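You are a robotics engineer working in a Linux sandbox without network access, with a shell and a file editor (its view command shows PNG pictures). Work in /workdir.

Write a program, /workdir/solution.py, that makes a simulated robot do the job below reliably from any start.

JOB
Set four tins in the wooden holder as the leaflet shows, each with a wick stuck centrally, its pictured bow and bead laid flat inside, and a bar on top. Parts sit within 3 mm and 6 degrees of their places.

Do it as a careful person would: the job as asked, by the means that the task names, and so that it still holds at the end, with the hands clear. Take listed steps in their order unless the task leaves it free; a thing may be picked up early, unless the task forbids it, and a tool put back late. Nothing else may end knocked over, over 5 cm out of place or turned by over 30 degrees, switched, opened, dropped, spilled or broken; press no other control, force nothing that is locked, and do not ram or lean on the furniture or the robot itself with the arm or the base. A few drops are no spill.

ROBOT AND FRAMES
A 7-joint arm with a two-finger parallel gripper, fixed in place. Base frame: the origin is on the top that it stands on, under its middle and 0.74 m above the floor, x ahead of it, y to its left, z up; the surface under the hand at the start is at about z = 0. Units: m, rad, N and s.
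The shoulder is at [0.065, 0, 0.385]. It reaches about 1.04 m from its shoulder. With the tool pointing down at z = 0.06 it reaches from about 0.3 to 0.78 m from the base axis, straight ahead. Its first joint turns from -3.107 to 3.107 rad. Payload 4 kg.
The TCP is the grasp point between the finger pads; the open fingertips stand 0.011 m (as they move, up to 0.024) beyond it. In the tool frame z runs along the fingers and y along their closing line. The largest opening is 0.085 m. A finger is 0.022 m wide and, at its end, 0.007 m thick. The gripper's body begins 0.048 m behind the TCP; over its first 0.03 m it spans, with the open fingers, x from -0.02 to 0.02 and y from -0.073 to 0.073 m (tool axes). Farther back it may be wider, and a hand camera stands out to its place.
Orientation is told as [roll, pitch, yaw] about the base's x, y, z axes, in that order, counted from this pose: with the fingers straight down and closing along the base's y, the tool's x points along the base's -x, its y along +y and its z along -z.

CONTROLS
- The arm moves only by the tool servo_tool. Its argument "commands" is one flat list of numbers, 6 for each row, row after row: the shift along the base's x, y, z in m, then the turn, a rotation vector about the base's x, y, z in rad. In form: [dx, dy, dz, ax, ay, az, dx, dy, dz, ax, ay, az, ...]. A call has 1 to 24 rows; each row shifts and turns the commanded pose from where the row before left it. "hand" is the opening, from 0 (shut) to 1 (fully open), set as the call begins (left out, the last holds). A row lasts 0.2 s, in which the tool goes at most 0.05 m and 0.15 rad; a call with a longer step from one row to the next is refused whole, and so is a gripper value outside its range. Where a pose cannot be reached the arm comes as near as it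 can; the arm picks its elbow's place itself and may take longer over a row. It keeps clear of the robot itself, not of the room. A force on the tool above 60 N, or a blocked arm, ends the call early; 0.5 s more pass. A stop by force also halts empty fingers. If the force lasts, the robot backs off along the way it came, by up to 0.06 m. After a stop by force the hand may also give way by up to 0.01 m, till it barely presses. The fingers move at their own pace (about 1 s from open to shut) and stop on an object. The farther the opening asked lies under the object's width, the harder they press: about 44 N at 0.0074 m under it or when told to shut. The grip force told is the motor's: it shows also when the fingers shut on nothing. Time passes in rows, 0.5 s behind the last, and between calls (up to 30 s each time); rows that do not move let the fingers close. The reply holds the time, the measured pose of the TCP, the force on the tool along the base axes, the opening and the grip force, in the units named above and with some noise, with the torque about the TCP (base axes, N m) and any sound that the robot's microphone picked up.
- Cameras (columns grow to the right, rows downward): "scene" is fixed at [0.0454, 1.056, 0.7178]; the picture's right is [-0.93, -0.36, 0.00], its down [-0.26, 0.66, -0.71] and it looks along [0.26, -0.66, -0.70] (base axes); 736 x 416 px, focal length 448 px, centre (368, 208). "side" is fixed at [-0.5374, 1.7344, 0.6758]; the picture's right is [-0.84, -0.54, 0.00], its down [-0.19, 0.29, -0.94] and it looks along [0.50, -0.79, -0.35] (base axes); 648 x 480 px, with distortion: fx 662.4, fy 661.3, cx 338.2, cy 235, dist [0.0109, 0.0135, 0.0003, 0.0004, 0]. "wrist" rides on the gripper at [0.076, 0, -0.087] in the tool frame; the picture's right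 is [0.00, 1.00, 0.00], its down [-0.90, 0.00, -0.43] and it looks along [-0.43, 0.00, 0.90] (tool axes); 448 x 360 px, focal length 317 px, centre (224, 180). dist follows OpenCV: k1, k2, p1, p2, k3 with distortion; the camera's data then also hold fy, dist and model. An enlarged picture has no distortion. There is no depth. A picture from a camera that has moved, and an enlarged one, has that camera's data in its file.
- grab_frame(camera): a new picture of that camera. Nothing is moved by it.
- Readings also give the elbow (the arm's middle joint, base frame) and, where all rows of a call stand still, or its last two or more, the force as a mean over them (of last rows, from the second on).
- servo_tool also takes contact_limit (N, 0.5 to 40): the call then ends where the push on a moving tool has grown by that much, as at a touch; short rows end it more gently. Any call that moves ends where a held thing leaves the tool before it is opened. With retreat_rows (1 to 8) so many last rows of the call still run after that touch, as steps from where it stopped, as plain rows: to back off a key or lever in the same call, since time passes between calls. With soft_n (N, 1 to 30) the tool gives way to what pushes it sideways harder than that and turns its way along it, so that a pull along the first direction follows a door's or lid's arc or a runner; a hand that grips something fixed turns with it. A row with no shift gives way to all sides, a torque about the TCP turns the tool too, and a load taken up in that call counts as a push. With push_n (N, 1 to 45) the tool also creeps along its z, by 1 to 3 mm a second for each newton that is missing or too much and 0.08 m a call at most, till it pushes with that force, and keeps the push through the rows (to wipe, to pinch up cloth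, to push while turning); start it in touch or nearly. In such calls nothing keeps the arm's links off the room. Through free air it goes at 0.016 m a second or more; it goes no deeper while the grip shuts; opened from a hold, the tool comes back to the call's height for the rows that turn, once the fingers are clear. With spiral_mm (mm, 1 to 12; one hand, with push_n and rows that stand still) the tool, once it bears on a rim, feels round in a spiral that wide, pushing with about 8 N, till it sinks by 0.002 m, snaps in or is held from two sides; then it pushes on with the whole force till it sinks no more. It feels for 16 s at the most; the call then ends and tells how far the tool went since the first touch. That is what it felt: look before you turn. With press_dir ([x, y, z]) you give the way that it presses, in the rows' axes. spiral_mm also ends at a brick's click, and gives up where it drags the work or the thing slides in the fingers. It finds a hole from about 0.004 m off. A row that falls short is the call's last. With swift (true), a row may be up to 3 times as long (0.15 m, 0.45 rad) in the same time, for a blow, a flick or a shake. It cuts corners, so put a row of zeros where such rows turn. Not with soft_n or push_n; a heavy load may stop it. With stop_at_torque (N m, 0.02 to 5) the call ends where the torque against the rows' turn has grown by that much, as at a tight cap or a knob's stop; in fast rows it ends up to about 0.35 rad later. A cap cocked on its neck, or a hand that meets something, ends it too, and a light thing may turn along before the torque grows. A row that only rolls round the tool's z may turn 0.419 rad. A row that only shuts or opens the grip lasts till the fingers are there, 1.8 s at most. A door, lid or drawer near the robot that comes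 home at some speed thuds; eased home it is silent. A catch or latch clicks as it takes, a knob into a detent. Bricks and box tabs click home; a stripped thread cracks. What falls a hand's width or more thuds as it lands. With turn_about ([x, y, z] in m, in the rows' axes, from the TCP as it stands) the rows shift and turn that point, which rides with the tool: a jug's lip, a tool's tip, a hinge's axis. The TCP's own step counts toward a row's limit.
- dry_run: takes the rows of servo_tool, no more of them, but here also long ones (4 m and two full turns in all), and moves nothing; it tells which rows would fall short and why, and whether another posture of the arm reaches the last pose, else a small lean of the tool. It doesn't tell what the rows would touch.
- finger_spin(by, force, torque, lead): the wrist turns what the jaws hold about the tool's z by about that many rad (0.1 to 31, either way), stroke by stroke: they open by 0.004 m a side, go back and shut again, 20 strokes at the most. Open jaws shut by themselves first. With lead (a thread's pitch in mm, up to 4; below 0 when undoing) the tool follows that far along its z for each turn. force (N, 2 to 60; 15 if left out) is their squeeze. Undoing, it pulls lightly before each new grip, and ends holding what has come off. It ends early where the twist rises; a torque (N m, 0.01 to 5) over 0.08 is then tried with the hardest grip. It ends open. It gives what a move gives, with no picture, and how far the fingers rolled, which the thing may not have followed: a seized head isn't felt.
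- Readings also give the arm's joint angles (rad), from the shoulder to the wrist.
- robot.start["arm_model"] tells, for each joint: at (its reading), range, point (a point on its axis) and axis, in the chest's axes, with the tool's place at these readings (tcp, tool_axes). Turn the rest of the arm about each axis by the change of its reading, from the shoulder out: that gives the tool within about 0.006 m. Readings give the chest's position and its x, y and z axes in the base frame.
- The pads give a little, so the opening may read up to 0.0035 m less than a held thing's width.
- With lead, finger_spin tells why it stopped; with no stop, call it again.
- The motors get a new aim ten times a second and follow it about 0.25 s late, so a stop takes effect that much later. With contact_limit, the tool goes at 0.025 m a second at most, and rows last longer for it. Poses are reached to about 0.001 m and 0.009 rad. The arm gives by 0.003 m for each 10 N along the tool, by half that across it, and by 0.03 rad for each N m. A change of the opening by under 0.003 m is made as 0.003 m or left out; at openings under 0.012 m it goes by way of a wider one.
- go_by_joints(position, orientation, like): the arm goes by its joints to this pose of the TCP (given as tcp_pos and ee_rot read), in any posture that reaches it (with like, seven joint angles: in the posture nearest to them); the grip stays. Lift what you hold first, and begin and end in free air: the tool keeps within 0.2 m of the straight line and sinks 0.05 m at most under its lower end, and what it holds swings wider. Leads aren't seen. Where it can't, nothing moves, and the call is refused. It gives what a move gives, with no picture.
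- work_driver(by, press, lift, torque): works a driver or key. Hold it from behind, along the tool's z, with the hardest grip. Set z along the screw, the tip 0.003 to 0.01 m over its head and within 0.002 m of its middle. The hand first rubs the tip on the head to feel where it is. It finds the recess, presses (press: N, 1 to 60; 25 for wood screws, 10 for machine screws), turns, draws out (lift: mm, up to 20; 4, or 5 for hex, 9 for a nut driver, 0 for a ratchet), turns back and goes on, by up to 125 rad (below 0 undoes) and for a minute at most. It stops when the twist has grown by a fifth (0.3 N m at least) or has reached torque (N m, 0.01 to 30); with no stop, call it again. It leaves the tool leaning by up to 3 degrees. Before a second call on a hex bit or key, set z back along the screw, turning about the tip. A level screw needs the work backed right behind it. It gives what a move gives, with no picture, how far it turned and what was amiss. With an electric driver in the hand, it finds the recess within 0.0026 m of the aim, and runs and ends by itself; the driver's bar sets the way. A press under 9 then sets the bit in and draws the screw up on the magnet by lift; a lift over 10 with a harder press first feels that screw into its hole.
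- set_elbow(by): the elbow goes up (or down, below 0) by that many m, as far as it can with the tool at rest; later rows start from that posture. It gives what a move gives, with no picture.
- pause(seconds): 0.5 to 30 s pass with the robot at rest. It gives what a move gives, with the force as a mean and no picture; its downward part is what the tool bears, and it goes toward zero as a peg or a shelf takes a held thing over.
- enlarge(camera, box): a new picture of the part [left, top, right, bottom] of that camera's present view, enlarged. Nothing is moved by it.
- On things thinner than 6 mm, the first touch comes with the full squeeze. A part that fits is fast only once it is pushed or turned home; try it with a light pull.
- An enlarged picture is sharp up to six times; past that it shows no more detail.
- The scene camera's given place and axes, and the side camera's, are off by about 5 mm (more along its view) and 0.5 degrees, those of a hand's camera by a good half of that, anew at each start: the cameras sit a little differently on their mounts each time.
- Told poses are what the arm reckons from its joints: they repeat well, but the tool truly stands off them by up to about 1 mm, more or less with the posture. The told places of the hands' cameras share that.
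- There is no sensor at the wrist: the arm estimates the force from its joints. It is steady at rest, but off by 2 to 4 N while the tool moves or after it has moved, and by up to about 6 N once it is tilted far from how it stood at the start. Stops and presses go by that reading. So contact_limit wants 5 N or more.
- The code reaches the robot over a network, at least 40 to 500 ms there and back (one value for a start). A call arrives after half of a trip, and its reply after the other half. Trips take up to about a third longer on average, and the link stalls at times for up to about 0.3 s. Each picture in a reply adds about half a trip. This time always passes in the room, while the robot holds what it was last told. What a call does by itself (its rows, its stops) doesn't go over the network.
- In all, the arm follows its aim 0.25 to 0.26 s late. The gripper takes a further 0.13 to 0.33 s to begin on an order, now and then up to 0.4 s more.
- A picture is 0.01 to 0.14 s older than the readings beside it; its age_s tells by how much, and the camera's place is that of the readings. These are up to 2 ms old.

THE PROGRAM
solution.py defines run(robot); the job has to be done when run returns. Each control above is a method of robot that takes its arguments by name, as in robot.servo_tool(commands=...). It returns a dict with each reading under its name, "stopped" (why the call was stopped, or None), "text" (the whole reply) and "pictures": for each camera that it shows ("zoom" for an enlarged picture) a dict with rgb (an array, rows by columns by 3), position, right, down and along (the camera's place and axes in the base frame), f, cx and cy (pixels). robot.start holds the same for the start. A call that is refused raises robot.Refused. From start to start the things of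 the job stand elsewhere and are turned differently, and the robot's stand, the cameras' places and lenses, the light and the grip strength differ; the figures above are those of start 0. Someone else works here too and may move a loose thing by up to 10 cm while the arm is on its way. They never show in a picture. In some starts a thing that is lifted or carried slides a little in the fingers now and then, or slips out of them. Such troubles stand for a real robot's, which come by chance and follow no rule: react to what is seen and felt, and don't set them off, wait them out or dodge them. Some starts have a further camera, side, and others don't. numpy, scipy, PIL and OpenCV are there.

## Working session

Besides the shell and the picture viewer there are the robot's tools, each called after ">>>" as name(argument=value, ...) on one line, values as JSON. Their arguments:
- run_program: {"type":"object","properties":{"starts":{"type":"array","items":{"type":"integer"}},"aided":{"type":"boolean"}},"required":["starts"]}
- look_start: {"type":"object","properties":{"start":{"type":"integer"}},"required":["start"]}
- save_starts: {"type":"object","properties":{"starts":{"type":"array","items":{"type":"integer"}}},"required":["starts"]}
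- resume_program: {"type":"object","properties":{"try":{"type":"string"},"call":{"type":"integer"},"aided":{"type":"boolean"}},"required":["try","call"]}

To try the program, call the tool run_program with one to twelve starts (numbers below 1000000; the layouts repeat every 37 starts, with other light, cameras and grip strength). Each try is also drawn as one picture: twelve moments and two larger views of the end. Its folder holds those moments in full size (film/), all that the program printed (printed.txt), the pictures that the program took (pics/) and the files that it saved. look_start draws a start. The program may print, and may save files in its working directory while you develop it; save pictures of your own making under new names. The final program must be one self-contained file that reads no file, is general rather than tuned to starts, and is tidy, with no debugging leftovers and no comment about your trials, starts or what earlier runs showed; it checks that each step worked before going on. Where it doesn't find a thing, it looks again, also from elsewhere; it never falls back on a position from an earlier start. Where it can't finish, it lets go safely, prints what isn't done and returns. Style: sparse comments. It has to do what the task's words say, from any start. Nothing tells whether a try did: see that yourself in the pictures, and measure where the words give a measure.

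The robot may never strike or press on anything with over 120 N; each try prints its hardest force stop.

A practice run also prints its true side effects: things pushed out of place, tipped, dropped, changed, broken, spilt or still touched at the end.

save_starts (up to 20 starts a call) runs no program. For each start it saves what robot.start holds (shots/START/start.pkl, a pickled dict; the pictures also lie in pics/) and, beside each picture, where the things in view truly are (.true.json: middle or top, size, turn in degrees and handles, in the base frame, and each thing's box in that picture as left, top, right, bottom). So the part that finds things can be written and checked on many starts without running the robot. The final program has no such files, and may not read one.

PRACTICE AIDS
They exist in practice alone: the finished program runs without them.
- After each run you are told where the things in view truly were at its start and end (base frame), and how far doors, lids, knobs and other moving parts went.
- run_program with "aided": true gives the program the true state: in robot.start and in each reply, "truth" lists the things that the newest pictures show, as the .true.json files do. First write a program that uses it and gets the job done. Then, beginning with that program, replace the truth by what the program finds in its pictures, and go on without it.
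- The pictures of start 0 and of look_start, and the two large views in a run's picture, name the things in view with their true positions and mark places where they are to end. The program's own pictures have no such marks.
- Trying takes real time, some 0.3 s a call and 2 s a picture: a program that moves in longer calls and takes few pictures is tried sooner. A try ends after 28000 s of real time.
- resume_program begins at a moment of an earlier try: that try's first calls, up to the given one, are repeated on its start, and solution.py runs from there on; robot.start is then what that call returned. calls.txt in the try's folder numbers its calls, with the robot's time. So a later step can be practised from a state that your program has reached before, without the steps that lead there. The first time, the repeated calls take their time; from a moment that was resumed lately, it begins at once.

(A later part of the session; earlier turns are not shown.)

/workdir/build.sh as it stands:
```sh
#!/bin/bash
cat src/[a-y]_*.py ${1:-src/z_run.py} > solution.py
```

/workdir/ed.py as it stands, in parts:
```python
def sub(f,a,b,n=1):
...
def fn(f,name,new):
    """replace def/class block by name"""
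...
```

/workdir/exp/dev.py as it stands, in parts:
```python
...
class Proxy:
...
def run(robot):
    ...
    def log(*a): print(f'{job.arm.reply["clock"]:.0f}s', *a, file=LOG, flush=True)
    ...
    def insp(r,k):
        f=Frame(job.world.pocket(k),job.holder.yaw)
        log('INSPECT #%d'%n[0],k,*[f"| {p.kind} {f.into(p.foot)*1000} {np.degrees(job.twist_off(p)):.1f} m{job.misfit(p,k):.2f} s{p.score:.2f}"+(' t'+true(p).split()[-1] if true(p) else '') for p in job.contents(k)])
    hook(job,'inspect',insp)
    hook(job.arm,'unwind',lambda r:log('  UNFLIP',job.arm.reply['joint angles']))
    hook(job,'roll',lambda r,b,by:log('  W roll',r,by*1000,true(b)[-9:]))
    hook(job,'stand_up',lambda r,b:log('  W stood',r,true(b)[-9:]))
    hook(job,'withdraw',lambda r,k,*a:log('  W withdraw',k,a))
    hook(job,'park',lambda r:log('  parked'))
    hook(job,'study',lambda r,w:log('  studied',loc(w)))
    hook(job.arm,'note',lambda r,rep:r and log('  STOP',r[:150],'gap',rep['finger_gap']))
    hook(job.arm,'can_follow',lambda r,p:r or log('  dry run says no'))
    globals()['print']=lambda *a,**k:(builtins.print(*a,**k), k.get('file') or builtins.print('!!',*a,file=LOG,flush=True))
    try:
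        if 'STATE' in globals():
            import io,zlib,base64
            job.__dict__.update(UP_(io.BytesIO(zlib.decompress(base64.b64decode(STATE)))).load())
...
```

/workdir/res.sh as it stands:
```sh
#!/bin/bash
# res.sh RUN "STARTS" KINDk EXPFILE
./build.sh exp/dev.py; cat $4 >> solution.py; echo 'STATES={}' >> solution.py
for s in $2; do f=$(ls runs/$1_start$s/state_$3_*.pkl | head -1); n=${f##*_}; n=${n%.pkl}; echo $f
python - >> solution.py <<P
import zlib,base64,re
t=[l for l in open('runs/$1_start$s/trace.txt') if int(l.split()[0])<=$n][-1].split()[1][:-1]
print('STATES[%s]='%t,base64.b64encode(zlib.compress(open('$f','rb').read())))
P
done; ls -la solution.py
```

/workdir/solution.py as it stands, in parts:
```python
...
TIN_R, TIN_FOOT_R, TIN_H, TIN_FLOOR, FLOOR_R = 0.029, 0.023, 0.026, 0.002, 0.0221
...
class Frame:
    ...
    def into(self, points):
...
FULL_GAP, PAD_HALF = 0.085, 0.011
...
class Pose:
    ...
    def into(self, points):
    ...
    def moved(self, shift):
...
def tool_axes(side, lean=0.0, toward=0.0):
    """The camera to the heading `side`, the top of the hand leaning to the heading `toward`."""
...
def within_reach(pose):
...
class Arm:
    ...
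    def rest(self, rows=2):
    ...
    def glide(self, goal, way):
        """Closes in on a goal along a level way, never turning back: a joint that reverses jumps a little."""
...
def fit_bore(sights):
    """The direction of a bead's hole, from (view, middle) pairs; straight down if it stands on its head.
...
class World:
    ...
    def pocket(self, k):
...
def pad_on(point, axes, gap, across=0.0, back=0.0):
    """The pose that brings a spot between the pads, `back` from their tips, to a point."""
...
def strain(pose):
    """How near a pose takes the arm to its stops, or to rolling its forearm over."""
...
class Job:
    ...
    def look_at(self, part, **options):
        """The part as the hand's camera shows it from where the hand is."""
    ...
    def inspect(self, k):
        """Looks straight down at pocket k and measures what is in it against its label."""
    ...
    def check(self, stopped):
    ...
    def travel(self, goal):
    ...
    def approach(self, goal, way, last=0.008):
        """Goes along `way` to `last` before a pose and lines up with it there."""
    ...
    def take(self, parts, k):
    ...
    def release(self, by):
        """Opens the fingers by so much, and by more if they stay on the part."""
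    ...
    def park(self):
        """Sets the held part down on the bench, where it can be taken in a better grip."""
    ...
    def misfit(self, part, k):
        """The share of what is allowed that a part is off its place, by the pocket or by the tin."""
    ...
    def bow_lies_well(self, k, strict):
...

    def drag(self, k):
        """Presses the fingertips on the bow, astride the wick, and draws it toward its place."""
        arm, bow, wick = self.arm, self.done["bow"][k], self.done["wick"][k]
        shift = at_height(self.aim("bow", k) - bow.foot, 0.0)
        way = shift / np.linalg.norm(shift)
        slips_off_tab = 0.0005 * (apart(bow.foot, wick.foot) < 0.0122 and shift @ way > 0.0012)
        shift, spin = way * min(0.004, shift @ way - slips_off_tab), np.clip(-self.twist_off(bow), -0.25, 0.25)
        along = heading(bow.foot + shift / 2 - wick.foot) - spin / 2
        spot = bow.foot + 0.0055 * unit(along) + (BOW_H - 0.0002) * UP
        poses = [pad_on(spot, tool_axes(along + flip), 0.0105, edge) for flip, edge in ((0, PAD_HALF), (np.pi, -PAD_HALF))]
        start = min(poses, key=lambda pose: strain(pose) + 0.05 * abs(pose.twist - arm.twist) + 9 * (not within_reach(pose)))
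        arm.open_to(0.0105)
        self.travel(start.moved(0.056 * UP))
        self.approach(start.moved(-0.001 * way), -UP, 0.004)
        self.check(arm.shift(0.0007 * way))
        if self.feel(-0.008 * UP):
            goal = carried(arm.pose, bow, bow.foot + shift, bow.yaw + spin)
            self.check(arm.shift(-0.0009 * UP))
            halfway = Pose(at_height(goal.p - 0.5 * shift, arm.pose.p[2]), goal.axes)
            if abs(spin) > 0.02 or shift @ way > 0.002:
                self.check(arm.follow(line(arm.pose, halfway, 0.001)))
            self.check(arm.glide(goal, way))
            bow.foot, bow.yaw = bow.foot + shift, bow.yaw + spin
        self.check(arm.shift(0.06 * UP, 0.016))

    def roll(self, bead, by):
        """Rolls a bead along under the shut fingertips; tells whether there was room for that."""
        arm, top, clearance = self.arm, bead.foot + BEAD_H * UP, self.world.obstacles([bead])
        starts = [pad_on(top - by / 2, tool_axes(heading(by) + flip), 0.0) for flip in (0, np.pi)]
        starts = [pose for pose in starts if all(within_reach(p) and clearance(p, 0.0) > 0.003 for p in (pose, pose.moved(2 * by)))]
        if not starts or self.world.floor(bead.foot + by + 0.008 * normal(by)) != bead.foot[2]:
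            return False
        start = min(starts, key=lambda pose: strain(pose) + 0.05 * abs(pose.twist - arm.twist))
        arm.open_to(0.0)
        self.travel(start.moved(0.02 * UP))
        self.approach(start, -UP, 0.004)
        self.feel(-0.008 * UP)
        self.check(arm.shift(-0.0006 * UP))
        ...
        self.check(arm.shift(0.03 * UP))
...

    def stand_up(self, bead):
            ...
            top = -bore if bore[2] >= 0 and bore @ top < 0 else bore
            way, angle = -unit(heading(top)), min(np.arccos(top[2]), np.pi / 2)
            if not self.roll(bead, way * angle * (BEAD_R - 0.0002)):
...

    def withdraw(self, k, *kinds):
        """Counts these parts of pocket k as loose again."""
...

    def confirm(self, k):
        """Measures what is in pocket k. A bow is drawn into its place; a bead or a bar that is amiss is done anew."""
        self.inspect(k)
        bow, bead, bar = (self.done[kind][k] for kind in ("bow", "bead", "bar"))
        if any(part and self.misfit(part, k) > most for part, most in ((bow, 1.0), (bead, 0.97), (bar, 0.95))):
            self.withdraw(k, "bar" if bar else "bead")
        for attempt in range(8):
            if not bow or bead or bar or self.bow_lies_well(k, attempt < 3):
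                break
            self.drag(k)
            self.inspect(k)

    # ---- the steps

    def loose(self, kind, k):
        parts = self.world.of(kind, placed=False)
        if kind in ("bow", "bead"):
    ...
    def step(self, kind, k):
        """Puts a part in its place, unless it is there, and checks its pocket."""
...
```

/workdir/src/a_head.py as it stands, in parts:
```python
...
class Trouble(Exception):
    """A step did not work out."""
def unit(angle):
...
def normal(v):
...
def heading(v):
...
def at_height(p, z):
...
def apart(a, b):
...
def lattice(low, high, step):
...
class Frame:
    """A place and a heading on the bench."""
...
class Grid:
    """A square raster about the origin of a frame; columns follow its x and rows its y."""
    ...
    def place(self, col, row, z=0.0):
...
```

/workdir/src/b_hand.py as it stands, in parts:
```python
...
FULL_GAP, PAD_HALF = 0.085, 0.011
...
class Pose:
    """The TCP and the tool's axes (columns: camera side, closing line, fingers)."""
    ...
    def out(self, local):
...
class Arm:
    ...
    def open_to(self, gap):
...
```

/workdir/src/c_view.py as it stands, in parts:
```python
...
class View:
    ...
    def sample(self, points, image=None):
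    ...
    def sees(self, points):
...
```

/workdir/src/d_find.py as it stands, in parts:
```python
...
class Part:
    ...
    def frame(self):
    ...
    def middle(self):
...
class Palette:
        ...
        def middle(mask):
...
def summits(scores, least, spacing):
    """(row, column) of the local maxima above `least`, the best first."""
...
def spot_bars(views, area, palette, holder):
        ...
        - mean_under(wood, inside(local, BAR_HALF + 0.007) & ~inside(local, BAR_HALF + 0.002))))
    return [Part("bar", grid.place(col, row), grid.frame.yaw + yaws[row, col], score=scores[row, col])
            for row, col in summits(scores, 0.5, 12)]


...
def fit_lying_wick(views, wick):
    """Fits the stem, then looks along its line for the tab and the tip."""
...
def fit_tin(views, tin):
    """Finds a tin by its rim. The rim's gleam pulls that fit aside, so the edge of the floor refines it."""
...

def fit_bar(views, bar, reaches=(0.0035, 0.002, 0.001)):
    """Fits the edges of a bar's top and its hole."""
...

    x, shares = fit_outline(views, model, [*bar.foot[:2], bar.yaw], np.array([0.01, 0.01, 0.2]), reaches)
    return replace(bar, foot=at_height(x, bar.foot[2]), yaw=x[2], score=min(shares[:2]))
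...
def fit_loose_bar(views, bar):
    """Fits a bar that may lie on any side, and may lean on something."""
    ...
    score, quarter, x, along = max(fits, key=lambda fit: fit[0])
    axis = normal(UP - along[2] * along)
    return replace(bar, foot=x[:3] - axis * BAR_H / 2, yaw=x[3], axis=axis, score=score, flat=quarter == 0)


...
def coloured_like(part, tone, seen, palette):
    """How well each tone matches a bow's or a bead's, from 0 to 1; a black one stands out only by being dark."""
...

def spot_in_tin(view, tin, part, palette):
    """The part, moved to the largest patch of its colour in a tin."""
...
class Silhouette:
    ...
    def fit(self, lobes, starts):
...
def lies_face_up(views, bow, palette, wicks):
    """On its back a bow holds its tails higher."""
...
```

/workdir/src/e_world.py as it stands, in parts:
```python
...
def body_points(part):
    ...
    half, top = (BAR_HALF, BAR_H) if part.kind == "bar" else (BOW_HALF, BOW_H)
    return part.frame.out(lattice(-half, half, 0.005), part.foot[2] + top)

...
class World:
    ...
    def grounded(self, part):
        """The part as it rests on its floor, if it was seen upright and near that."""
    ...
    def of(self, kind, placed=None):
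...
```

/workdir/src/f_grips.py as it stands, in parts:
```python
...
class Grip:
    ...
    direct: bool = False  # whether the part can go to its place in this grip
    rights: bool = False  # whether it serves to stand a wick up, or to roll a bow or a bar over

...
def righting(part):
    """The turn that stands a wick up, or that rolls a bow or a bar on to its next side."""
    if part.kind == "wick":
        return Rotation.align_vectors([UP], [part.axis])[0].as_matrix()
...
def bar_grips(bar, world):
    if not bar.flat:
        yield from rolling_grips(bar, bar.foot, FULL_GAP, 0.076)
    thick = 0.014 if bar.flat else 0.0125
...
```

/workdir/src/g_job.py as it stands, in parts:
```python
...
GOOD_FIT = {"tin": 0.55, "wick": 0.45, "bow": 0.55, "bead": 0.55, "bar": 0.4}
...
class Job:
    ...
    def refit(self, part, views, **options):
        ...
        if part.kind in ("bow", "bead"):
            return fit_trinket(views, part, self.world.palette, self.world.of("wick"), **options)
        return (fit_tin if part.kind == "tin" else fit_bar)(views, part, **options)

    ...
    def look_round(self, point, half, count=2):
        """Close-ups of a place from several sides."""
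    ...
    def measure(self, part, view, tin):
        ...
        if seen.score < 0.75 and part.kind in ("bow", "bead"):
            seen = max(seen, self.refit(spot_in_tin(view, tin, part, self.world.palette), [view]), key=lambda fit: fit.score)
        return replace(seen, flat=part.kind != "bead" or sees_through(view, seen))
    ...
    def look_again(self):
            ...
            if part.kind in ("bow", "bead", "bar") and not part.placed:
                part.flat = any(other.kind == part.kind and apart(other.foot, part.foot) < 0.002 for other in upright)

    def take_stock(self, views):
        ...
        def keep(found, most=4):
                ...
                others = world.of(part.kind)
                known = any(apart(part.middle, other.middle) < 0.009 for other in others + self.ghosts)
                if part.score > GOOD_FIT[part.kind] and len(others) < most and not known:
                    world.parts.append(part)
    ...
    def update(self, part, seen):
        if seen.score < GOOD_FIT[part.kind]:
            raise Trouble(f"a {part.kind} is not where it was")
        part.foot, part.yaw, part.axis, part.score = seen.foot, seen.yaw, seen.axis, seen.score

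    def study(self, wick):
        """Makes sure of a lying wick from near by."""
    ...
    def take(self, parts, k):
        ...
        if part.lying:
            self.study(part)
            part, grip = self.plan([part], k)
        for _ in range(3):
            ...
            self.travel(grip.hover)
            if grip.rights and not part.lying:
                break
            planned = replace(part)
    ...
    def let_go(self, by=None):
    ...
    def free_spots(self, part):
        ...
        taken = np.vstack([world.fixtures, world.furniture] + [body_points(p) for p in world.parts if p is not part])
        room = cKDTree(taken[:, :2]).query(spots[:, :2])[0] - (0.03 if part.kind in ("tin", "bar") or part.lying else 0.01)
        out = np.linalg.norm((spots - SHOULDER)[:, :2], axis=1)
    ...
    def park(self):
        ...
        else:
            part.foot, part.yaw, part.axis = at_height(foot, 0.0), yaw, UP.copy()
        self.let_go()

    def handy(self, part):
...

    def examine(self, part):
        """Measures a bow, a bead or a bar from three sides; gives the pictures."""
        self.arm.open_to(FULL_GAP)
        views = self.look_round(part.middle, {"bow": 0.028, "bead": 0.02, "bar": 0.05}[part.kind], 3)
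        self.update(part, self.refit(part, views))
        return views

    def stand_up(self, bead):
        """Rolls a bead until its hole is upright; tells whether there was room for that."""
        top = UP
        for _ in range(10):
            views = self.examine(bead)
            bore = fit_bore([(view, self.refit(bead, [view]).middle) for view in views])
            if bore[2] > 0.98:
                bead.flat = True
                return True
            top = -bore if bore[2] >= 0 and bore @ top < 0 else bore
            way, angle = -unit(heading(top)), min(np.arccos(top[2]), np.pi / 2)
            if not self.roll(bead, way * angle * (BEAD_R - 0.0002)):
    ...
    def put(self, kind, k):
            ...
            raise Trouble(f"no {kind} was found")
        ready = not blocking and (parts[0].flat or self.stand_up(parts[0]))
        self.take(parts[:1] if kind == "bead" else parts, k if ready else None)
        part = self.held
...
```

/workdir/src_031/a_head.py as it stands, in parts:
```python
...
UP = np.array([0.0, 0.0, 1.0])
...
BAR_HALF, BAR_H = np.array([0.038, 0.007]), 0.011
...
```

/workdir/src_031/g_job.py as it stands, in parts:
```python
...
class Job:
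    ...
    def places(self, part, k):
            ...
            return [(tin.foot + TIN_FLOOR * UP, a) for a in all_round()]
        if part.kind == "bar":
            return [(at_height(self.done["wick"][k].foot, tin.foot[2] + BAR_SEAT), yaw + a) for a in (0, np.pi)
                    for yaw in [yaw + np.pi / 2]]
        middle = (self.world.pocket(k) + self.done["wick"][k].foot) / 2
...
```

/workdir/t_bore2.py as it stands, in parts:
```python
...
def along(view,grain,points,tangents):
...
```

```bash
cd /workdir && python - <<'P'
from ed import *
sub('d_find','''return [Part("bar", grid.place(col, row), grid.frame.yaw + yaws[row, col], score=scores[row, col])
            for row, col in summits(scores, 0.5, 12)]''','''return [Part("bar", grid.place(col, row), grid.frame.yaw + yaws[row, col], flat=False)
            for row, col in summits(scores, 0.58, 12)]''')
sub('d_find','''    axis = normal(UP - along[2] * along)
    return replace(bar, foot=x[:3] - axis * BAR_H / 2, yaw=x[3], axis=axis, score=score, flat=quarter == 0)''','''    axis = normal(UP - along[2] * along)
    bar = replace(bar, foot=x[:3] - axis * BAR_H / 2, yaw=x[3], axis=axis, score=np.sqrt(score))
    return replace(bar, flat=quarter == 0 and not bar.leaning)''')
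sub('g_job','''        return (fit_tin if part.kind == "tin" else fit_bar)(views, part, **options)''','''        if part.kind == "bar":
            return fit_bar(views, part) if part.flat else self.world.grounded(fit_loose_bar(views, part))
        return fit_tin(views, part)''')
sub('g_job','self.world.of("wick"), **options)','self.world.of("wick"))')
sub('d_find','def fit_bar(views, bar, reaches=(0.0035, 0.002, 0.001)):','def fit_bar(views, bar):')
sub('d_find','np.array([0.01, 0.01, 0.2]), reaches)','np.array([0.01, 0.01, 0.2]), (0.0035, 0.002, 0.001))')
sub('g_job','''                known = any(apart(part.middle, other.middle) < 0.009 for other in others + self.ghosts)
                if part.score > GOOD_FIT[part.kind] and len(others) < most and not known:''','''                known, disproved = (sum(apart(part.middle, other.middle) < 0.009 for other in group) for group in (others, self.ghosts))
                if part.score > GOOD_FIT[part.kind] and len(others) < most and not known and disproved < 2:''')
sub('g_job','''            raise Trouble(f"a {part.kind} is not where it was")
        part.foot, part.yaw, part.axis, part.score = seen.foot, seen.yaw, seen.axis, seen.score
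''','''            self.ghosts.append(replace(part))
            raise Trouble(f"a {part.kind} is not where it was")
        part.foot, part.yaw, part.axis, part.score, part.flat = seen.foot, seen.yaw, seen.axis, seen.score, seen.flat
''')
fn('g_job','study','')
sub('g_job','''            self.study(part)
''','''            self.update(part, fit_lying_wick(self.look_round(part.middle, 0.06), part))
''')
sub('g_job','''                part.flat = any(other.kind''','''                part.flat = part.flat and any(other.kind''')
fn('d_find','spot_in_tin','''
def spot_near(view, place, radius, part, palette):
    """A bow or a bead, moved to the largest patch of its colour round a place."""
    grid = Grid(Frame(place), radius + 0.002, 0.0005)
    points = grid.points(part.middle[2])
    within = (np.linalg.norm(grid.local, axis=-1) < radius) & view.sees(points)
    if not within.any():
        return part
    alike = coloured_like(part, view.sample(points, view.tone), within, palette) * within
    blobs, count = ndimage.label(ndimage.binary_opening(alike > 0.5, np.ones((5, 5))))
    if not count:
        return part
    cells = np.argwhere(blobs == 1 + np.bincount(blobs.ravel())[1:].argmax())[:, ::-1]
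    yaw = heading(np.linalg.eigh(np.cov(cells.T))[1][:, 0])
    return replace(part, foot=grid.place(*cells.mean(0), part.foot[2]), yaw=yaw)
''')
sub('g_job','spot_in_tin(view, tin, part, self.world.palette)','spot_near(view, tin.foot, FLOOR_R, part, self.world.palette)')
fn('g_job','examine','''
    def examine(self, part):
        """Measures a fallen bow, bead or bar from three sides, and sees which way up it lies; gives the pictures."""
        world = self.world
        self.arm.open_to(FULL_GAP)
        for _ in range(2):
            expected = part.foot
            views = self.look_round(part.middle, {"bow": 0.03, "bead": 0.02, "bar": 0.05}[part.kind], 3)
            seen = self.refit(part, views)
            if seen.score < 0.75 and part.kind != "bar":
                seen = max(seen, self.refit(spot_near(views[0], expected, 0.035, part, world.palette), views), key=lambda fit: fit.score)
            self.update(part, seen)
            if apart(part.foot, expected) < (0.012 if part.kind == "bow" else 0.007):
                break
        if part.kind == "bow":
            part.flat = lies_face_up(views, part, world.palette, world.of("wick"))
        return views
''')
sub('g_job','''        ready = not blocking and (parts[0].flat or self.stand_up(parts[0]))
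''','''        parts = [part for part in parts if part.flat] or parts[:1]
        if not parts[0].flat and parts[0].kind != "bead":
            self.examine(parts[0])
        elif not parts[0].flat and not blocking:
            self.stand_up(parts[0])
        ready = parts[0].flat and not blocking
''')
sub('g_job','''        else:
            part.foot, part.yaw, part.axis = at_height(foot, 0.0), yaw, UP.copy()
        self.let_go()''','''        else:
            tumble = 0.022 * (part.kind == "bow" and grip.rights)
            part.foot, part.yaw, part.axis = at_height(foot + tumble * unit(yaw), 0.0), yaw, UP.copy()
        self.let_go()''')
sub('g_job','''- (0.03 if part.kind in ("tin", "bar") or part.lying else 0.01)''','''- (0.01 if part.kind == "bead" or part.middle[2] < 0 else 0.03)''')
sub('g_job',''' or part.middle[2] < 0 else 0.03)''',''' else 0.03)''')
# leaning bars
sub('f_grips','''    """The turn that stands a wick up, or that rolls a bow or a bar on to its next side."""
    if part.kind == "wick":''','''    """The turn that stands a wick up or levels a bar, or that rolls a bow or a bar on to its next side."""
    if part.leaning:''')
sub('f_grips','''    if not bar.flat:
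        yield from''','''    if bar.leaning:
        spin = righting(bar).T
        for grip in bar_grips(replace(bar, axis=UP), world):
            if not grip.rights and grip.width < 0.02:
                yield replace(grip, pose=Pose(bar.foot + spin @ (grip.pose.p - bar.foot), spin @ grip.pose.axes), rights=True)
        return
    if not bar.flat:
        yield from''')
sub('f_grips','''# whether it serves to stand a wick up, or to roll a bow or a bar over''','''# whether the part is to be turned upright, or rolled over, in this grip''')
sub('e_world','''    return part.frame.out(lattice(-half, half, 0.005), part.foot[2] + top)''','''    points = part.frame.out(lattice(-half, half, 0.005), part.foot[2] + top)
    return points - np.outer(at_height((points - part.foot).T, np.zeros(len(points))).T @ part.axis / part.axis[2], UP)''')
sub('e_world','''    return points - np.outer(at_height((points - part.foot).T, np.zeros(len(points))).T @ part.axis / part.axis[2], UP)''','''    return points - np.outer((points - part.foot)[:, :2] @ part.axis[:2] / part.axis[2], UP)''')
P
sed -i "/hook(job,'study'/d" exp/dev.py; sed -i "s/    hook(job,'park'/    hook(job,'examine',lambda r,p:log('  W examined',loc(p),'flat',p.flat,p.axis,true(p)))\n    hook(job,'park'/" exp/dev.py
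for r in 067 068 069; do grep "W " runs/${r}_start8/log.txt | cut -c1-90 | tr -s ' ' | head -24; done
```

```text
991s W +5 [-2.7 0.4 63.6] F [ 1. -2. 2.] tin [-0. 0.6 19. ] t0 y-130 bead [-15. 0
993s W +1 [-2.7 0.8 60. ] F [-1. -2. 0.] tin [-0. 0.6 19. ] t0 y-130 bead [-15. 0
994s W down [-2.7 1.6 57.8] F [-1. -2. 4.] tin [-0. 0.6 19. ] t0 y-130 bead [-12. 
997s W open [-2.8 0.7 57.1] F [ 2. -1. -3.] tin [-1. 0.6 19. ] t0 y-130 bead [-13. 
1000s W up [ -2.6 1.4 122.6] F [-1. -2. -3.] tin [-1. 0.6 19. ] t0 y-130 bead [-13. 
1005s W withdraw 0 ('bar',)
1039s W withdraw 0 ('bead', 'bar')
1105s W +5 [-0.9 0.1 63.8] F [-0. 0. 0.] tin [-0. -0.4 19. ] t0 y-131
1106s W +1 [-1.2 0. 60.1] F [-0. -2. 1.] tin [-0. -0.4 19. ] t0 y-131
1108s W down [-1.1 0.3 57.9] F [-0. -3. 0.] tin [-0. -0.4 19. ] t0 y-131
1111s W open [-1. 0. 57.3] F [-0. -0. 0.] tin [-0. -0.4 19. ] t0 y-131
1113s W up [ -1.4 0.4 122.4] F [-3. -3. -1.] tin [-0. -0.4 19. ] t0 y-131
1118s W withdraw 0 ('bar',)
992s W start [-2.8 0.5 63.8] F [ 1. -2. 2.] tin [-0. 0.6 19. ] t0 y-130 wick [-3. 
992s W {'name': 'unwicked tin', 'centre': [0.24, 0.493, 0.019], 'size': [0.057, 0.057, 0.
995s W a [-2.9 0.7 60.7] F [ 1. -1. 1.] tin [-0. 0.6 19. ] t0 y-130 wick [-3. 0.6 
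997s W 0 [-3. 0.6 60.6] F [ 1. -1. 1.] tin [-0. 0.6 19. ] t0 y-130 wick [-3. 0.6 
1000s W 1 [-2.8 0.9 59.6] F [-0. -1. 1.] tin [-0. 0.6 19. ] t0 y-130 wick [-3. 0.6
1003s W 2 [-2.8 0.8 59.5] F [-0. -1. 1.] tin [-0. 0.6 19. ] t0 y-130 wick [-3. 0.6
1005s W 3 [-3. 0.8 58.4] F [-0. -3. 2.] tin [-0. 0.6 19. ] t0 y-130 wick [-3. 0.6
1008s W 4 [-3. 0.7 58.4] F [-0. -3. 2.] tin [-0. 0.6 19. ] t0 y-130 wick [-3. 0.6
1011s W 5 [-3. 0.8 57.7] F [-0. -3. 4.] tin [-1. 0.6 19. ] t0 y-130 wick [-3. 0.6
1013s W 6 [-3. 0.8 57.7] F [-0. -3. 4.] tin [-1. 0.6 19. ] t0 y-130 wick [-3. 0.6
1016s W 7 [-2.9 1. 57.7] F [-0. -3. 5.] tin [-0. 0.6 19. ] t0 y-130 wick [-3. 0.6
1018s W 8 [-2.9 1. 57.7] F [-0. -3. 5.] tin [-0. 0.6 19. ] t0 y-130 wick [-3. 0.6
1021s W open [-3. 0.5 56.3] F [-1. -2. 3.] tin [-0. 0.6 19. ] t0 y-130 wick [-2. 
995s W a [-2.9 0.9 60. ] F [ 1. -2. 0.] tin [-0. 0.6 19. ] t0 y-130 bead [-15. 0.
998s W open [-2.9 0.9 59.9] F [ 1. -2. 0.] tin [-0. 0.6 19. ] t0 y-130 bead [-15. 
1001s W grip [-2.9 0.9 59.9] F [ 1. -2. 0.] tin [-0. 0.6 19. ] t0 y-130 bead [-15. 
1007s W (0.001, 0) [-3. 0.8 60.9] F [ 1. -2. 2.] tin [-0. 0.6 19. ] t0 y-130 bead [
1011s W grip [-3. 0.8 59.7] F [-1. -1. 1.] tin [-0. 0.6 19. ] t0 y-130 bead [-15. 
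1017s W (0.002, 0) [-3. 0.9 61.6] F [-0. -4. 0.] tin [-1. 0.6 19. ] t0 y-130 bead [
1021s W grip [-2.1 0.8 60.3] F [-2. -3. -1.] tin [-1. 0.6 19. ] t0 y-130 bead [-15. 
1027s W (0.003, 0) [-2. 1. 63.2] F [-1. -0. -0.] tin [-1. 0.6 19. ] t0 y-130 bead [
1031s W grip [-3.6 0.9 60.1] F [-1. -3. -0.] tin [-1. 0.6 19. ] t0 y-131 bead [-15. 
1038s W (0.005, 0) [-3.5 1. 64.5] F [-1. -1. -2.] tin [-0. 0.6 19. ] t0 y-131 bead [
1042s W grip [-2.7 0.5 60.5] F [-1. -0. 0.] tin [-1. 0.6 19. ] t0 y-131 bead [-15. 
1048s W (0.003, 0.001) [-3. 2. 63.7] F [-2. -1. -1.] tin [-1. 1.6 19. ] t0 y-131 be
1052s W grip [-2.5 0.8 59.7] F [ 2. -3. -2.] tin [-1. 1.6 19. ] t0 y-131 bead [-13. 
1059s W (0.003, -0.001) [-2.3 -0.6 62.6] F [-3. -3. -1.] tin [-1. 1.6 19. ] t0 y-131 b
1063s W grip [-3. 0.7 60.3] F [-2. -3. 0.] tin [-1. 1.6 19. ] t0 y-131 bead [-13. 
1070s W (0.003, 0.002) [-3.1 2.8 63.7] F [-0. -4. -2.] tin [-1. 1.6 19. ] t0 y-131 be
1073s W grip [-3.1 1.1 59.5] F [-2. -2. -1.] tin [-1. 1.6 19. ] t0 y-131 bead [-13. 
1080s W (0.003, -0.002) [-3.4 -0.8 62.4] F [-0. -2. 1.] tin [-1. 1.6 19. ] t0 y-131 b
1083s W grip [-2.2 0.5 60.4] F [ 1. -2. -0.] tin [-1. 1.6 19. ] t0 y-131 bead [-13. 
1091s W (0.008, 0) [-2.1 0.6 68.6] F [-1. -3. -1.] tin [-1. 1.6 19. ] t0 y-131 bead [
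```

```bash
cd /workdir && python - <<'P'
from ed import *
sub('g_job','if grip.rights and not part.lying:\n                break','if not part.flat and part.kind != "bead":\n                break')
sub('g_job','''    def roll(self, bead, by):''','''    def centre(self, k):
        """Takes a tin by its rim, without lifting it, and draws it back to the middle of its pocket."""
        arm, tin, yaw = self.arm, self.done["tin"][k], self.holder.yaw
        shift = -(self.play[k] @ unit(yaw)) * unit(yaw)
        way, spot = normal(shift), at_height(self.world.pocket(k) - shift, tin.foot[2] + TIN_H - 0.0005)
        start = self.handiest([pad_on(spot, tool_axes(yaw + flip), 0.057, back=0.009) for flip in (0, np.pi)])
        arm.open_to(0.066)
        self.travel(start.moved(0.045 * UP))
        self.approach(start.moved(-0.002 * way), -UP, 0.0)
        self.check(arm.shift(0.002 * way, 0.001))
        goal = self.look_at(tin).foot + shift
        arm.open_to(0.055)
        arm.rest(2)
        self.check(arm.glide(arm.pose.moved(np.clip((goal - self.look_at(tin).foot) @ way, 0, 0.0015) * way), way))
        self.release(0.008)
        self.check(arm.shift(0.05 * UP, 0.016))

    def roll(self, bead, by):''')
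sub('g_job','''    def drag(self, k):''','''    def handiest(self, poses):
        return min(poses, key=lambda pose: strain(pose) + 0.05 * abs(pose.twist - self.arm.twist) + 9 * (not within_reach(pose)))

    def drag(self, k):''')
sub('g_job','''        poses = [pad_on(spot, tool_axes(along + flip), 0.0105, edge) for flip, edge in ((0, PAD_HALF), (np.pi, -PAD_HALF))]
        start = min(poses, key=lambda pose: strain(pose) + 0.05 * abs(pose.twist - arm.twist) + 9 * (not within_reach(pose)))
''','''        start = self.handiest([pad_on(spot, tool_axes(along + flip), 0.0105, edge) for flip, edge in ((0, PAD_HALF), (np.pi, -PAD_HALF))])
''')
sub('g_job','''        start = min(starts, key=lambda pose: strain(pose) + 0.05 * abs(pose.twist - arm.twist))
''','''        start = self.handiest(starts)
''')
fn('g_job','confirm','''
    def confirm(self, k):
        """Measures what is in pocket k. A tin or a bow is drawn into its place; a bead or a bar that is amiss is done anew."""
        self.inspect(k)
        wick, bow, bead, bar = (self.done[kind][k] for kind in ("wick", "bow", "bead", "bar"))
        if any(part and self.misfit(part, k) > most for part, most in ((wick, 1.0), (bow, 1.0), (bead, 0.97), (bar, 0.95))):
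            self.withdraw(k, "bar" if bar else "bead")
        for attempt in range(0 if bead or bar else 9):
            if abs(self.play[k] @ unit(self.holder.yaw)) > 0.00055 + 0.00005 * attempt:
                self.centre(k)
            elif bow and not self.bow_lies_well(k, attempt < 4):
                self.drag(k)
            else:
                break
            self.inspect(k)
''')
sub('g_job','''            way, angle = -unit(heading(top)), min(np.arccos(top[2]), np.pi / 2)''','''            way, angle = -unit(heading(top)), min(np.arccos(top[2]), 2.5)''')
P
sed -i "s/    hook(job,'park'/    hook(job,'centre',lambda r,k:log('  W centred',k))\n    hook(job,'park'/" exp/dev.py
cat > exp/roll.py <<'P'
def experiment(job, log):
    robot=job.robot; W=job.world
    def truth(p):
        T=robot.truth; T=T.get('things',[]) if isinstance(T,dict) else T or []
        T=[t for t in T if p.kind==t['name'].split()[-1]]
        t=min(T,key=lambda t:apart(t['centre'],p.middle)) if T else None
        return t if t and apart(t['centre'],p.middle)<0.015 else None
    def look(b,tag):
        e=b.foot.copy(); views=job.examine(b); t=truth(b)
        bore=fit_bore([(view, job.refit(b, [view]).middle) for view in views])
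        log('W',tag,'moved',Frame(e,0).into(b.foot)*1000,'tilt',t and t['tilt'],'bore',bore,round(np.degrees(np.arccos(bore[2]))))
    for b in W.of('bead'):
        job.examine(b)
        if truth(b): break
    job.take([b],None); job.park(); look(b,'parked')
    for deg in (60,60,60,143,37,90,45,45,-120,-30,-30):
        ok=job.roll(b,unit(0)*np.radians(deg)*0.0072); look(b,f'roll {deg} {ok}')
    for k in (0,2):
        job.step('tin',k)
        for want in (0.0009,-0.0009):
            job.play[k]=job.play[k]-want*unit(job.holder.yaw); job.centre(k); job.inspect(k)
            job.centre(k); job.inspect(k)
P
./res.sh 071 4 tin0 exp/roll.py; python -m pyflakes solution.py 2>/dev/null| head
```

```text
runs/071_start4/state_tin0_115.pkl
-rw-r--r-- 1 agent agent 624696 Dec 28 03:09 solution.py
```

>>> resume_program(try="071_start4", call=115, aided=true)

```text
start 4: the program ran to its end; ended at 711 s after 412 calls; force stops 0; side effects: none; picture: runs/075_start4/film.png
truly, at the start (base frame, m): unwicked tin middle [0.274, 0.756, 0.013], turned 74.0 degrees; tabbed wick middle [0.417, 0.117, 0.027], turned 157.0 degrees; puffy black bow middle [0.251, 0.307, 0.008], turned -84.0 degrees; large yellow bead middle [0.205, 0.264, 0.011], turned -94.0 degrees; wick bar middle [0.523, 0.753, 0.006], turned -137.0 degrees; unwicked tin middle [0.1, 0.562, 0.013], turned 29.0 degrees; tabbed wick middle [0.408, 0.179, 0.004], turned -86.0 degrees; puffy red bow middle [0.167, 0.313, 0.008], turned -109.0 degrees; large green bead middle [0.289, 0.258, 0.011], turned -94.0 degrees; wick bar middle [0.338, 0.686, 0.006], turned -5.0 degrees; unwicked tin middle [0.199, 0.64, 0.013], turned -7.0 degrees; tabbed wick middle [0.405, 0.448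, 0.027], turned -19.0 degrees; puffy blue bow middle [0.292, 0.304, 0.008], turned -94.0 degrees; large pink bead middle [0.163, 0.267, 0.011], turned -94.0 degrees; wick bar middle [0.419, 0.572, 0.006], turned 9.0 degrees; unwicked tin middle [0.423, 0.757, 0.013], turned -171.0 degrees
truly, at the end (base frame, m): unwicked tin middle [0.274, 0.756, 0.013], turned 74.0 degrees; tabbed wick middle [0.417, 0.117, 0.027], turned 157.0 degrees; puffy black bow middle [0.251, 0.307, 0.008], turned -84.0 degrees; large yellow bead middle [0.205, 0.264, 0.011], turned -94.0 degrees; wick bar middle [0.523, 0.753, 0.006], turned -137.0 degrees; unwicked tin middle [0.333, 0.407, 0.019], turned 0.0 degrees; tabbed wick middle [0.408, 0.179, 0.004], turned -86.0 degrees; puffy red bow middle [0.167, 0.313, 0.008], turned -109.0 degrees; large green bead middle [0.289, 0.258, 0.011], turned -94.0 degrees; wick bar middle [0.338, 0.686, 0.006], turned -5.0 degrees; unwicked tin middle [0.24, 0.493, 0.019], turned -10.0 degrees; tabbed wick middle [0.405, 0.448, 0.027], turned -19.0 degrees; puffy blue bow middle [0.292, 0.304, 0.008], turned -94.0 degrees; large pink bead middle [0.157, 0.41, 0.007], turned -135.0 degrees; wick bar middle [0.419, 0.572, 0.006], turned 9.0 degrees; unwicked tin middle [0.423, 0.757, 0.013], turned -171.0 degrees
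Not done: tin 2, tin 4, wick 1, wick 2, wick 3, wick 4, bow 1, bow 2, bow 3, bow 4, bead 1, bead 2, bead 3, bead 4, bar 1, bar 2, bar 3, bar 4
real 259
```

```bash
cd /workdir && ./cl 075 4 0 9999 150 | grep -v "^ \|parked$\|Not done\|examined\|W roll True" | sed 's/PLAN None//; s/cost.*direct False//'
```

```text
142s  bead [-122.2 -182.82 4. ] yaw -159.8 sc 0.94 cost 0.0 twist -0.92 w 0.022
193s W parked moved [-0.64 -0.02] tilt 0 bore [0. 0. 1.] 0
222s W roll 60 True moved [-4.17 -0.01] tilt 31 bore [0.43 0.08 0.9 ] 26
252s W roll 60 True moved [ 2.64 -0.4 ] tilt 110 bore [-0.93 0.06 0.36] 69
284s W roll 60 True moved [ 1.46 -0.07] tilt 180 bore [-0. -0. -1.] 180
284s W roll False [17.97 0. 0. ] tilt 180
299s W roll 143 False moved [0.23 0.07] tilt 180 bore [-0. -0. -1.] 180
327s W roll 37 True moved [-0.29 0.14] tilt 142 bore [0.6 0. 0.8] 37
357s W roll 90 True moved [ 1.79 -0.09] tilt 38 bore [-0.53 0.08 0.84] 32
357s W roll False [5.65 0. 0. ] 8 tilt 38
372s W roll 45 False moved [-0.19 0.2 ] tilt 38 bore [-0.5 0.04 0.87] 30
372s W roll False [5.65 0. 0. ] 8 tilt 38
384s W roll 45 False moved [ 0.07 -0.23] tilt 38 bore [-0.53 -0. 0.85] 32
384s W roll False [-15.08 -0. -0. ] 8 tilt 38
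397s W roll -120 False moved [ 0.59 -0.08] tilt 38 bore [-0.53 -0. 0.85] 32
426s W roll -30 True moved [-0.73 0.41] tilt 73 bore [-0.99 -0.03 0.17] 80
454s W roll -30 True moved [-0.71 0.25] tilt 107 bore [ 0.97 -0.06 0.25] 76
454s PLAN 0 tin [-85.71 188.97 0. ] yaw 0.0 sc 0.84 cost 0.0 twist -0.05 w 0.072
487s I #43 0 | tin [-0.66 -0.28] m0.24 t0
504s W centred 0
510s I #47 0 | tin [ 0.37 -0.28] m0.15 t0
527s W centred 0
531s I #51 0 | tin [ 0.27 -0.37] m0.15 t0
547s W centred 0
552s I #55 0 | tin [-0.42 -0.29] m0.17 t0
566s W centred 0
570s I #59 0 | tin [-0.38 -0.03] m0.13 t0
585s W centred 0
589s I #63 0 | tin [ 0.51 -0.18] m0.18 t0
589s PLAN 2 tin [-184.96 111.03 0. ] yaw 0.0 sc 0.89 cost 0.0 twist 0.07 w 0.072
625s I #67 2 | tin [-0.27 -0.82] m0.29 t0
640s W centred 2
645s I #71 2 | tin [ 0.56 -0. ] m0.19 t0
662s W centred 2
667s I #75 2 | tin [-0.93 -0.43] m0.34 t0
682s W centred 2
687s I #79 2 | tin [-0.98 -0.45] m0.36 t0
703s W centred 2
708s I #83 2 | tin [ 0.74 -0.42] m0.28 t0
!! real 259
```

```bash
cd /workdir && awk '/^[0-9]+s/{t=$1+0} t>=487' runs/075_start4/log.txt | grep -v "^ " | tr -s ' ' | sed 's/yaw 0.0 sc//; s/d \[.*TRUE/T/; s/ yaw.*//' | cut -c1-70 | paste -sd' ' | sed 's/INSPECT/\nI/g' | cut -c1-260; awk '$2+0>=670 && $2+0<=704' runs/075_start4/trace.txt | sed -E 's/ q \[[^]]*\]//; s/ +/ /g' | cut -c1-140 | tail -14
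```

```text
487s 
I #43 0 | tin [-0.66 -0.28] 0.0 m0.24 s1.00 t0 495s look #44 tin [-45.57 43.45 6. ]  0.99 T [-46.02 44.11 19. ] 498s look #45 tin [-45.59 43.66 6. ]  0.98 T [-46.02 44.11 19. ] 501s glide left -0.12 504s W centred 0 510s 
I #47 0 | tin [ 0.37 -0.28] 0.0 m0.15 s1.00 t0 517s look #48 tin [-44.93 43.27 6. ]  0.99 T [-45.02 44.11 19. ] 520s look #49 tin [-45.65 42.84 6. ]  0.99 T [-45.02 44.11 19. ] 523s glide left -0.06 527s W centred 0 531s 
I #51 0 | tin [ 0.27 -0.37] 0.0 m0.15 s1.00 t0 539s look #52 tin [-44.83 43.1 6. ]  0.99 T [-45.02 44.11 19. ] 541s look #53 tin [-44.86 43.31 6. ]  0.98 T [-45.02 44.11 19. ] 544s glide left -1.06 547s W centred 0 552s 
I #55 0 | tin [-0.42 -0.29] 0.0 m0.17 s1.00 t0 558s look #56 tin [-45.51 43.39 6. ]  0.99 T [-46.02 44.11 19. ] 561s look #57 tin [-45.39 43.64 6. ]  0.98 T [-46.02 44.11 19. ] 562s glide left 0.1 566s W centred 0 570s 
I #59 0 | tin [-0.38 -0.03] 0.0 m0.13 s1.00 t0 576s look #60 tin [-45.53 43.69 6. ]  0.96 T [-46.02 44.11 19. ] 579s look #61 tin [-45.58 43.35 6. ]  0.96 T [-46.02 44.11 19. ] 581s glide left -0.67 585s W centred 0 589s 
I #63 0 | tin [ 0.51 -0.18] 0.0 m0.18 s1.00 t0 589s PLAN 2 tin [-184.96 111.03 0. ]  0.89 cost 0.0 direct True rights 597s look #64 tin [-185.41 112.12 0. ]  1.00 T [-185.07 113. 13. ] 603s feel [ -0.23 -0.59 -20.36] False z 33.9 F [-0.2 -1.9 1.7] 610s took ga
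I #67 2 | tin [-0.27 -0.82] 0.0 m0.29 s1.00 t0 633s look #68 tin [ 46.56 -43.12 6. ]  0.95 T [ 47.05 -42.81 19. ] 636s look #69 tin [ 46.65 -42.27 6. ]  0.94 T [ 47.05 -41.81 19. ] 637s glide left -0.12 640s W centred 2 645s 
I #71 2 | tin [ 0.56 -0. ] 0.0 m0.19 s1.00 t0 654s look #72 tin [ 47.43 -42.3 6. ]  0.99 T [ 48.05 -41.81 19. ] 656s look #73 tin [ 47.28 -42.85 6. ]  0.96 T [ 47.05 -41.81 19. ] 659s glide left -0.99 662s W centred 2 667s 
I #75 2 | tin [-0.93 -0.43] 0.0 m0.34 s0.99 t0 676s look #76 tin [ 45.87 -42.64 6. ]  0.97 T [ 46.05 -41.81 19. ] 678s look #77 tin [ 45.94 -42.72 6. ]  0.96 T [ 46.05 -41.81 19. ] 678s glide left 0.0 682s W centred 2 687s 
I #79 2 | tin [-0.98 -0.45] 0.0 m0.36 s0.99 t0 696s look #80 tin [ 45.76 -42.89 6. ]  0.97 T [ 46.05 -41.81 19. ] 698s look #81 tin [ 45.67 -42.68 6. ]  0.96 T [ 46.05 -41.81 19. ] 700s glide left -0.62 703s W centred 2 708s 
I #83 2 | tin [ 0.74 -0.42] 0.0 m0.28 s1.00 t0 !! Not done: tin 2, tin 4, wick 1, wick 2, wick 3, wick 4, bow 1, bow  !! real 259
390 687s servo 15 [ -15.9 -27.6 8.7 271.5 -417.5 1012.3] -> [315. 378.8 101.6] [ -5. 442. -2099.] F [-1. -1. 0.] 0.0851 
393 688s servo 1 [0. 0. 0. 0. 0. 0.] -> [315. 378.8 101.6] [ -5. 442. -2099.] F [-1. -1. 0.] 0.0665 
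394 692s servo 15 [ 15. 27. -13.7 -271.8 415.6 -1011. ] -> [330.3 405.6 88.4] [ 0. 4. -3140.] F [-1. -2. 1.] 0.0665 
395 694s servo 5 [ -2.3 0.2 -45.5 -0. 4. -2.4] -> [327.2 405.8 42.3] [ -2. -2. 3138.] F [-0. -1. 1.] 0.0665 
396 694s servo 1 [0.4 0. 0.3 0. 0. 0. ] -> [328.3 406.3 42.7] [ -2. -2. 3138.] F [-0. -0. 0.] 0.0665 
397 696s servo 2 [ 2. -0. 0. 0. 0. 0.] -> [330. 405.9 42.6] [ -2. -2. 3138.] F [ 0. -2. 1.] 0.0665 
399 697s servo 1 [0. 0. 0. 0. 0. 0.] -> [329.9 405.9 42.6] [ -2. -2. 3138.] F [ 0. -2. 2.] 0.0574 
400 698s servo 2 [0. 0. 0. 0. 0. 0.] -> [329.9 405.9 42.6] [ -2. -2. 3138.] F [ 0. -1. 2.] 0.0574 
402 699s servo 1 [ 0.4 -0. 0. 0. 0. 0. ] -> [329.9 405.9 42.6] [ -2. -2. 3138.] F [ 0. -1. 2.] 0.0574 
403 700s servo 1 [ 1. -0. 0. 0. 0. 0.] -> [331.6 405.7 42.7] [ -2. -2. 3138.] F [-1. -2. 0.] 0.0574 
404 701s servo 1 [0. 0. 0. 0. 0. 0.] -> [331.6 405.8 42.6] [ -2. -2. 3138.] F [-1. -2. 0.] 0.0657 
405 702s servo 1 [0. 0. 0. 0. 0. 0.] -> [331.6 405.8 42.7] [ -2. -2. 3138.] F [-1. -2. 0.] 0.0657 
406 703s servo 4 [ 0. 0. 50. 0. 0. 0.] -> [331.5 405.2 93.3] [ -2. -2. 3138.] F [ 0. -1. -0.] 0.0657 
407 704s servo 1 [0. 0. 0. 0. 0. 0.] -> [331.5 405.2 93.1] [ -2. -2. 3138.] F [ 0. -1. -0.] 0.0851 
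```

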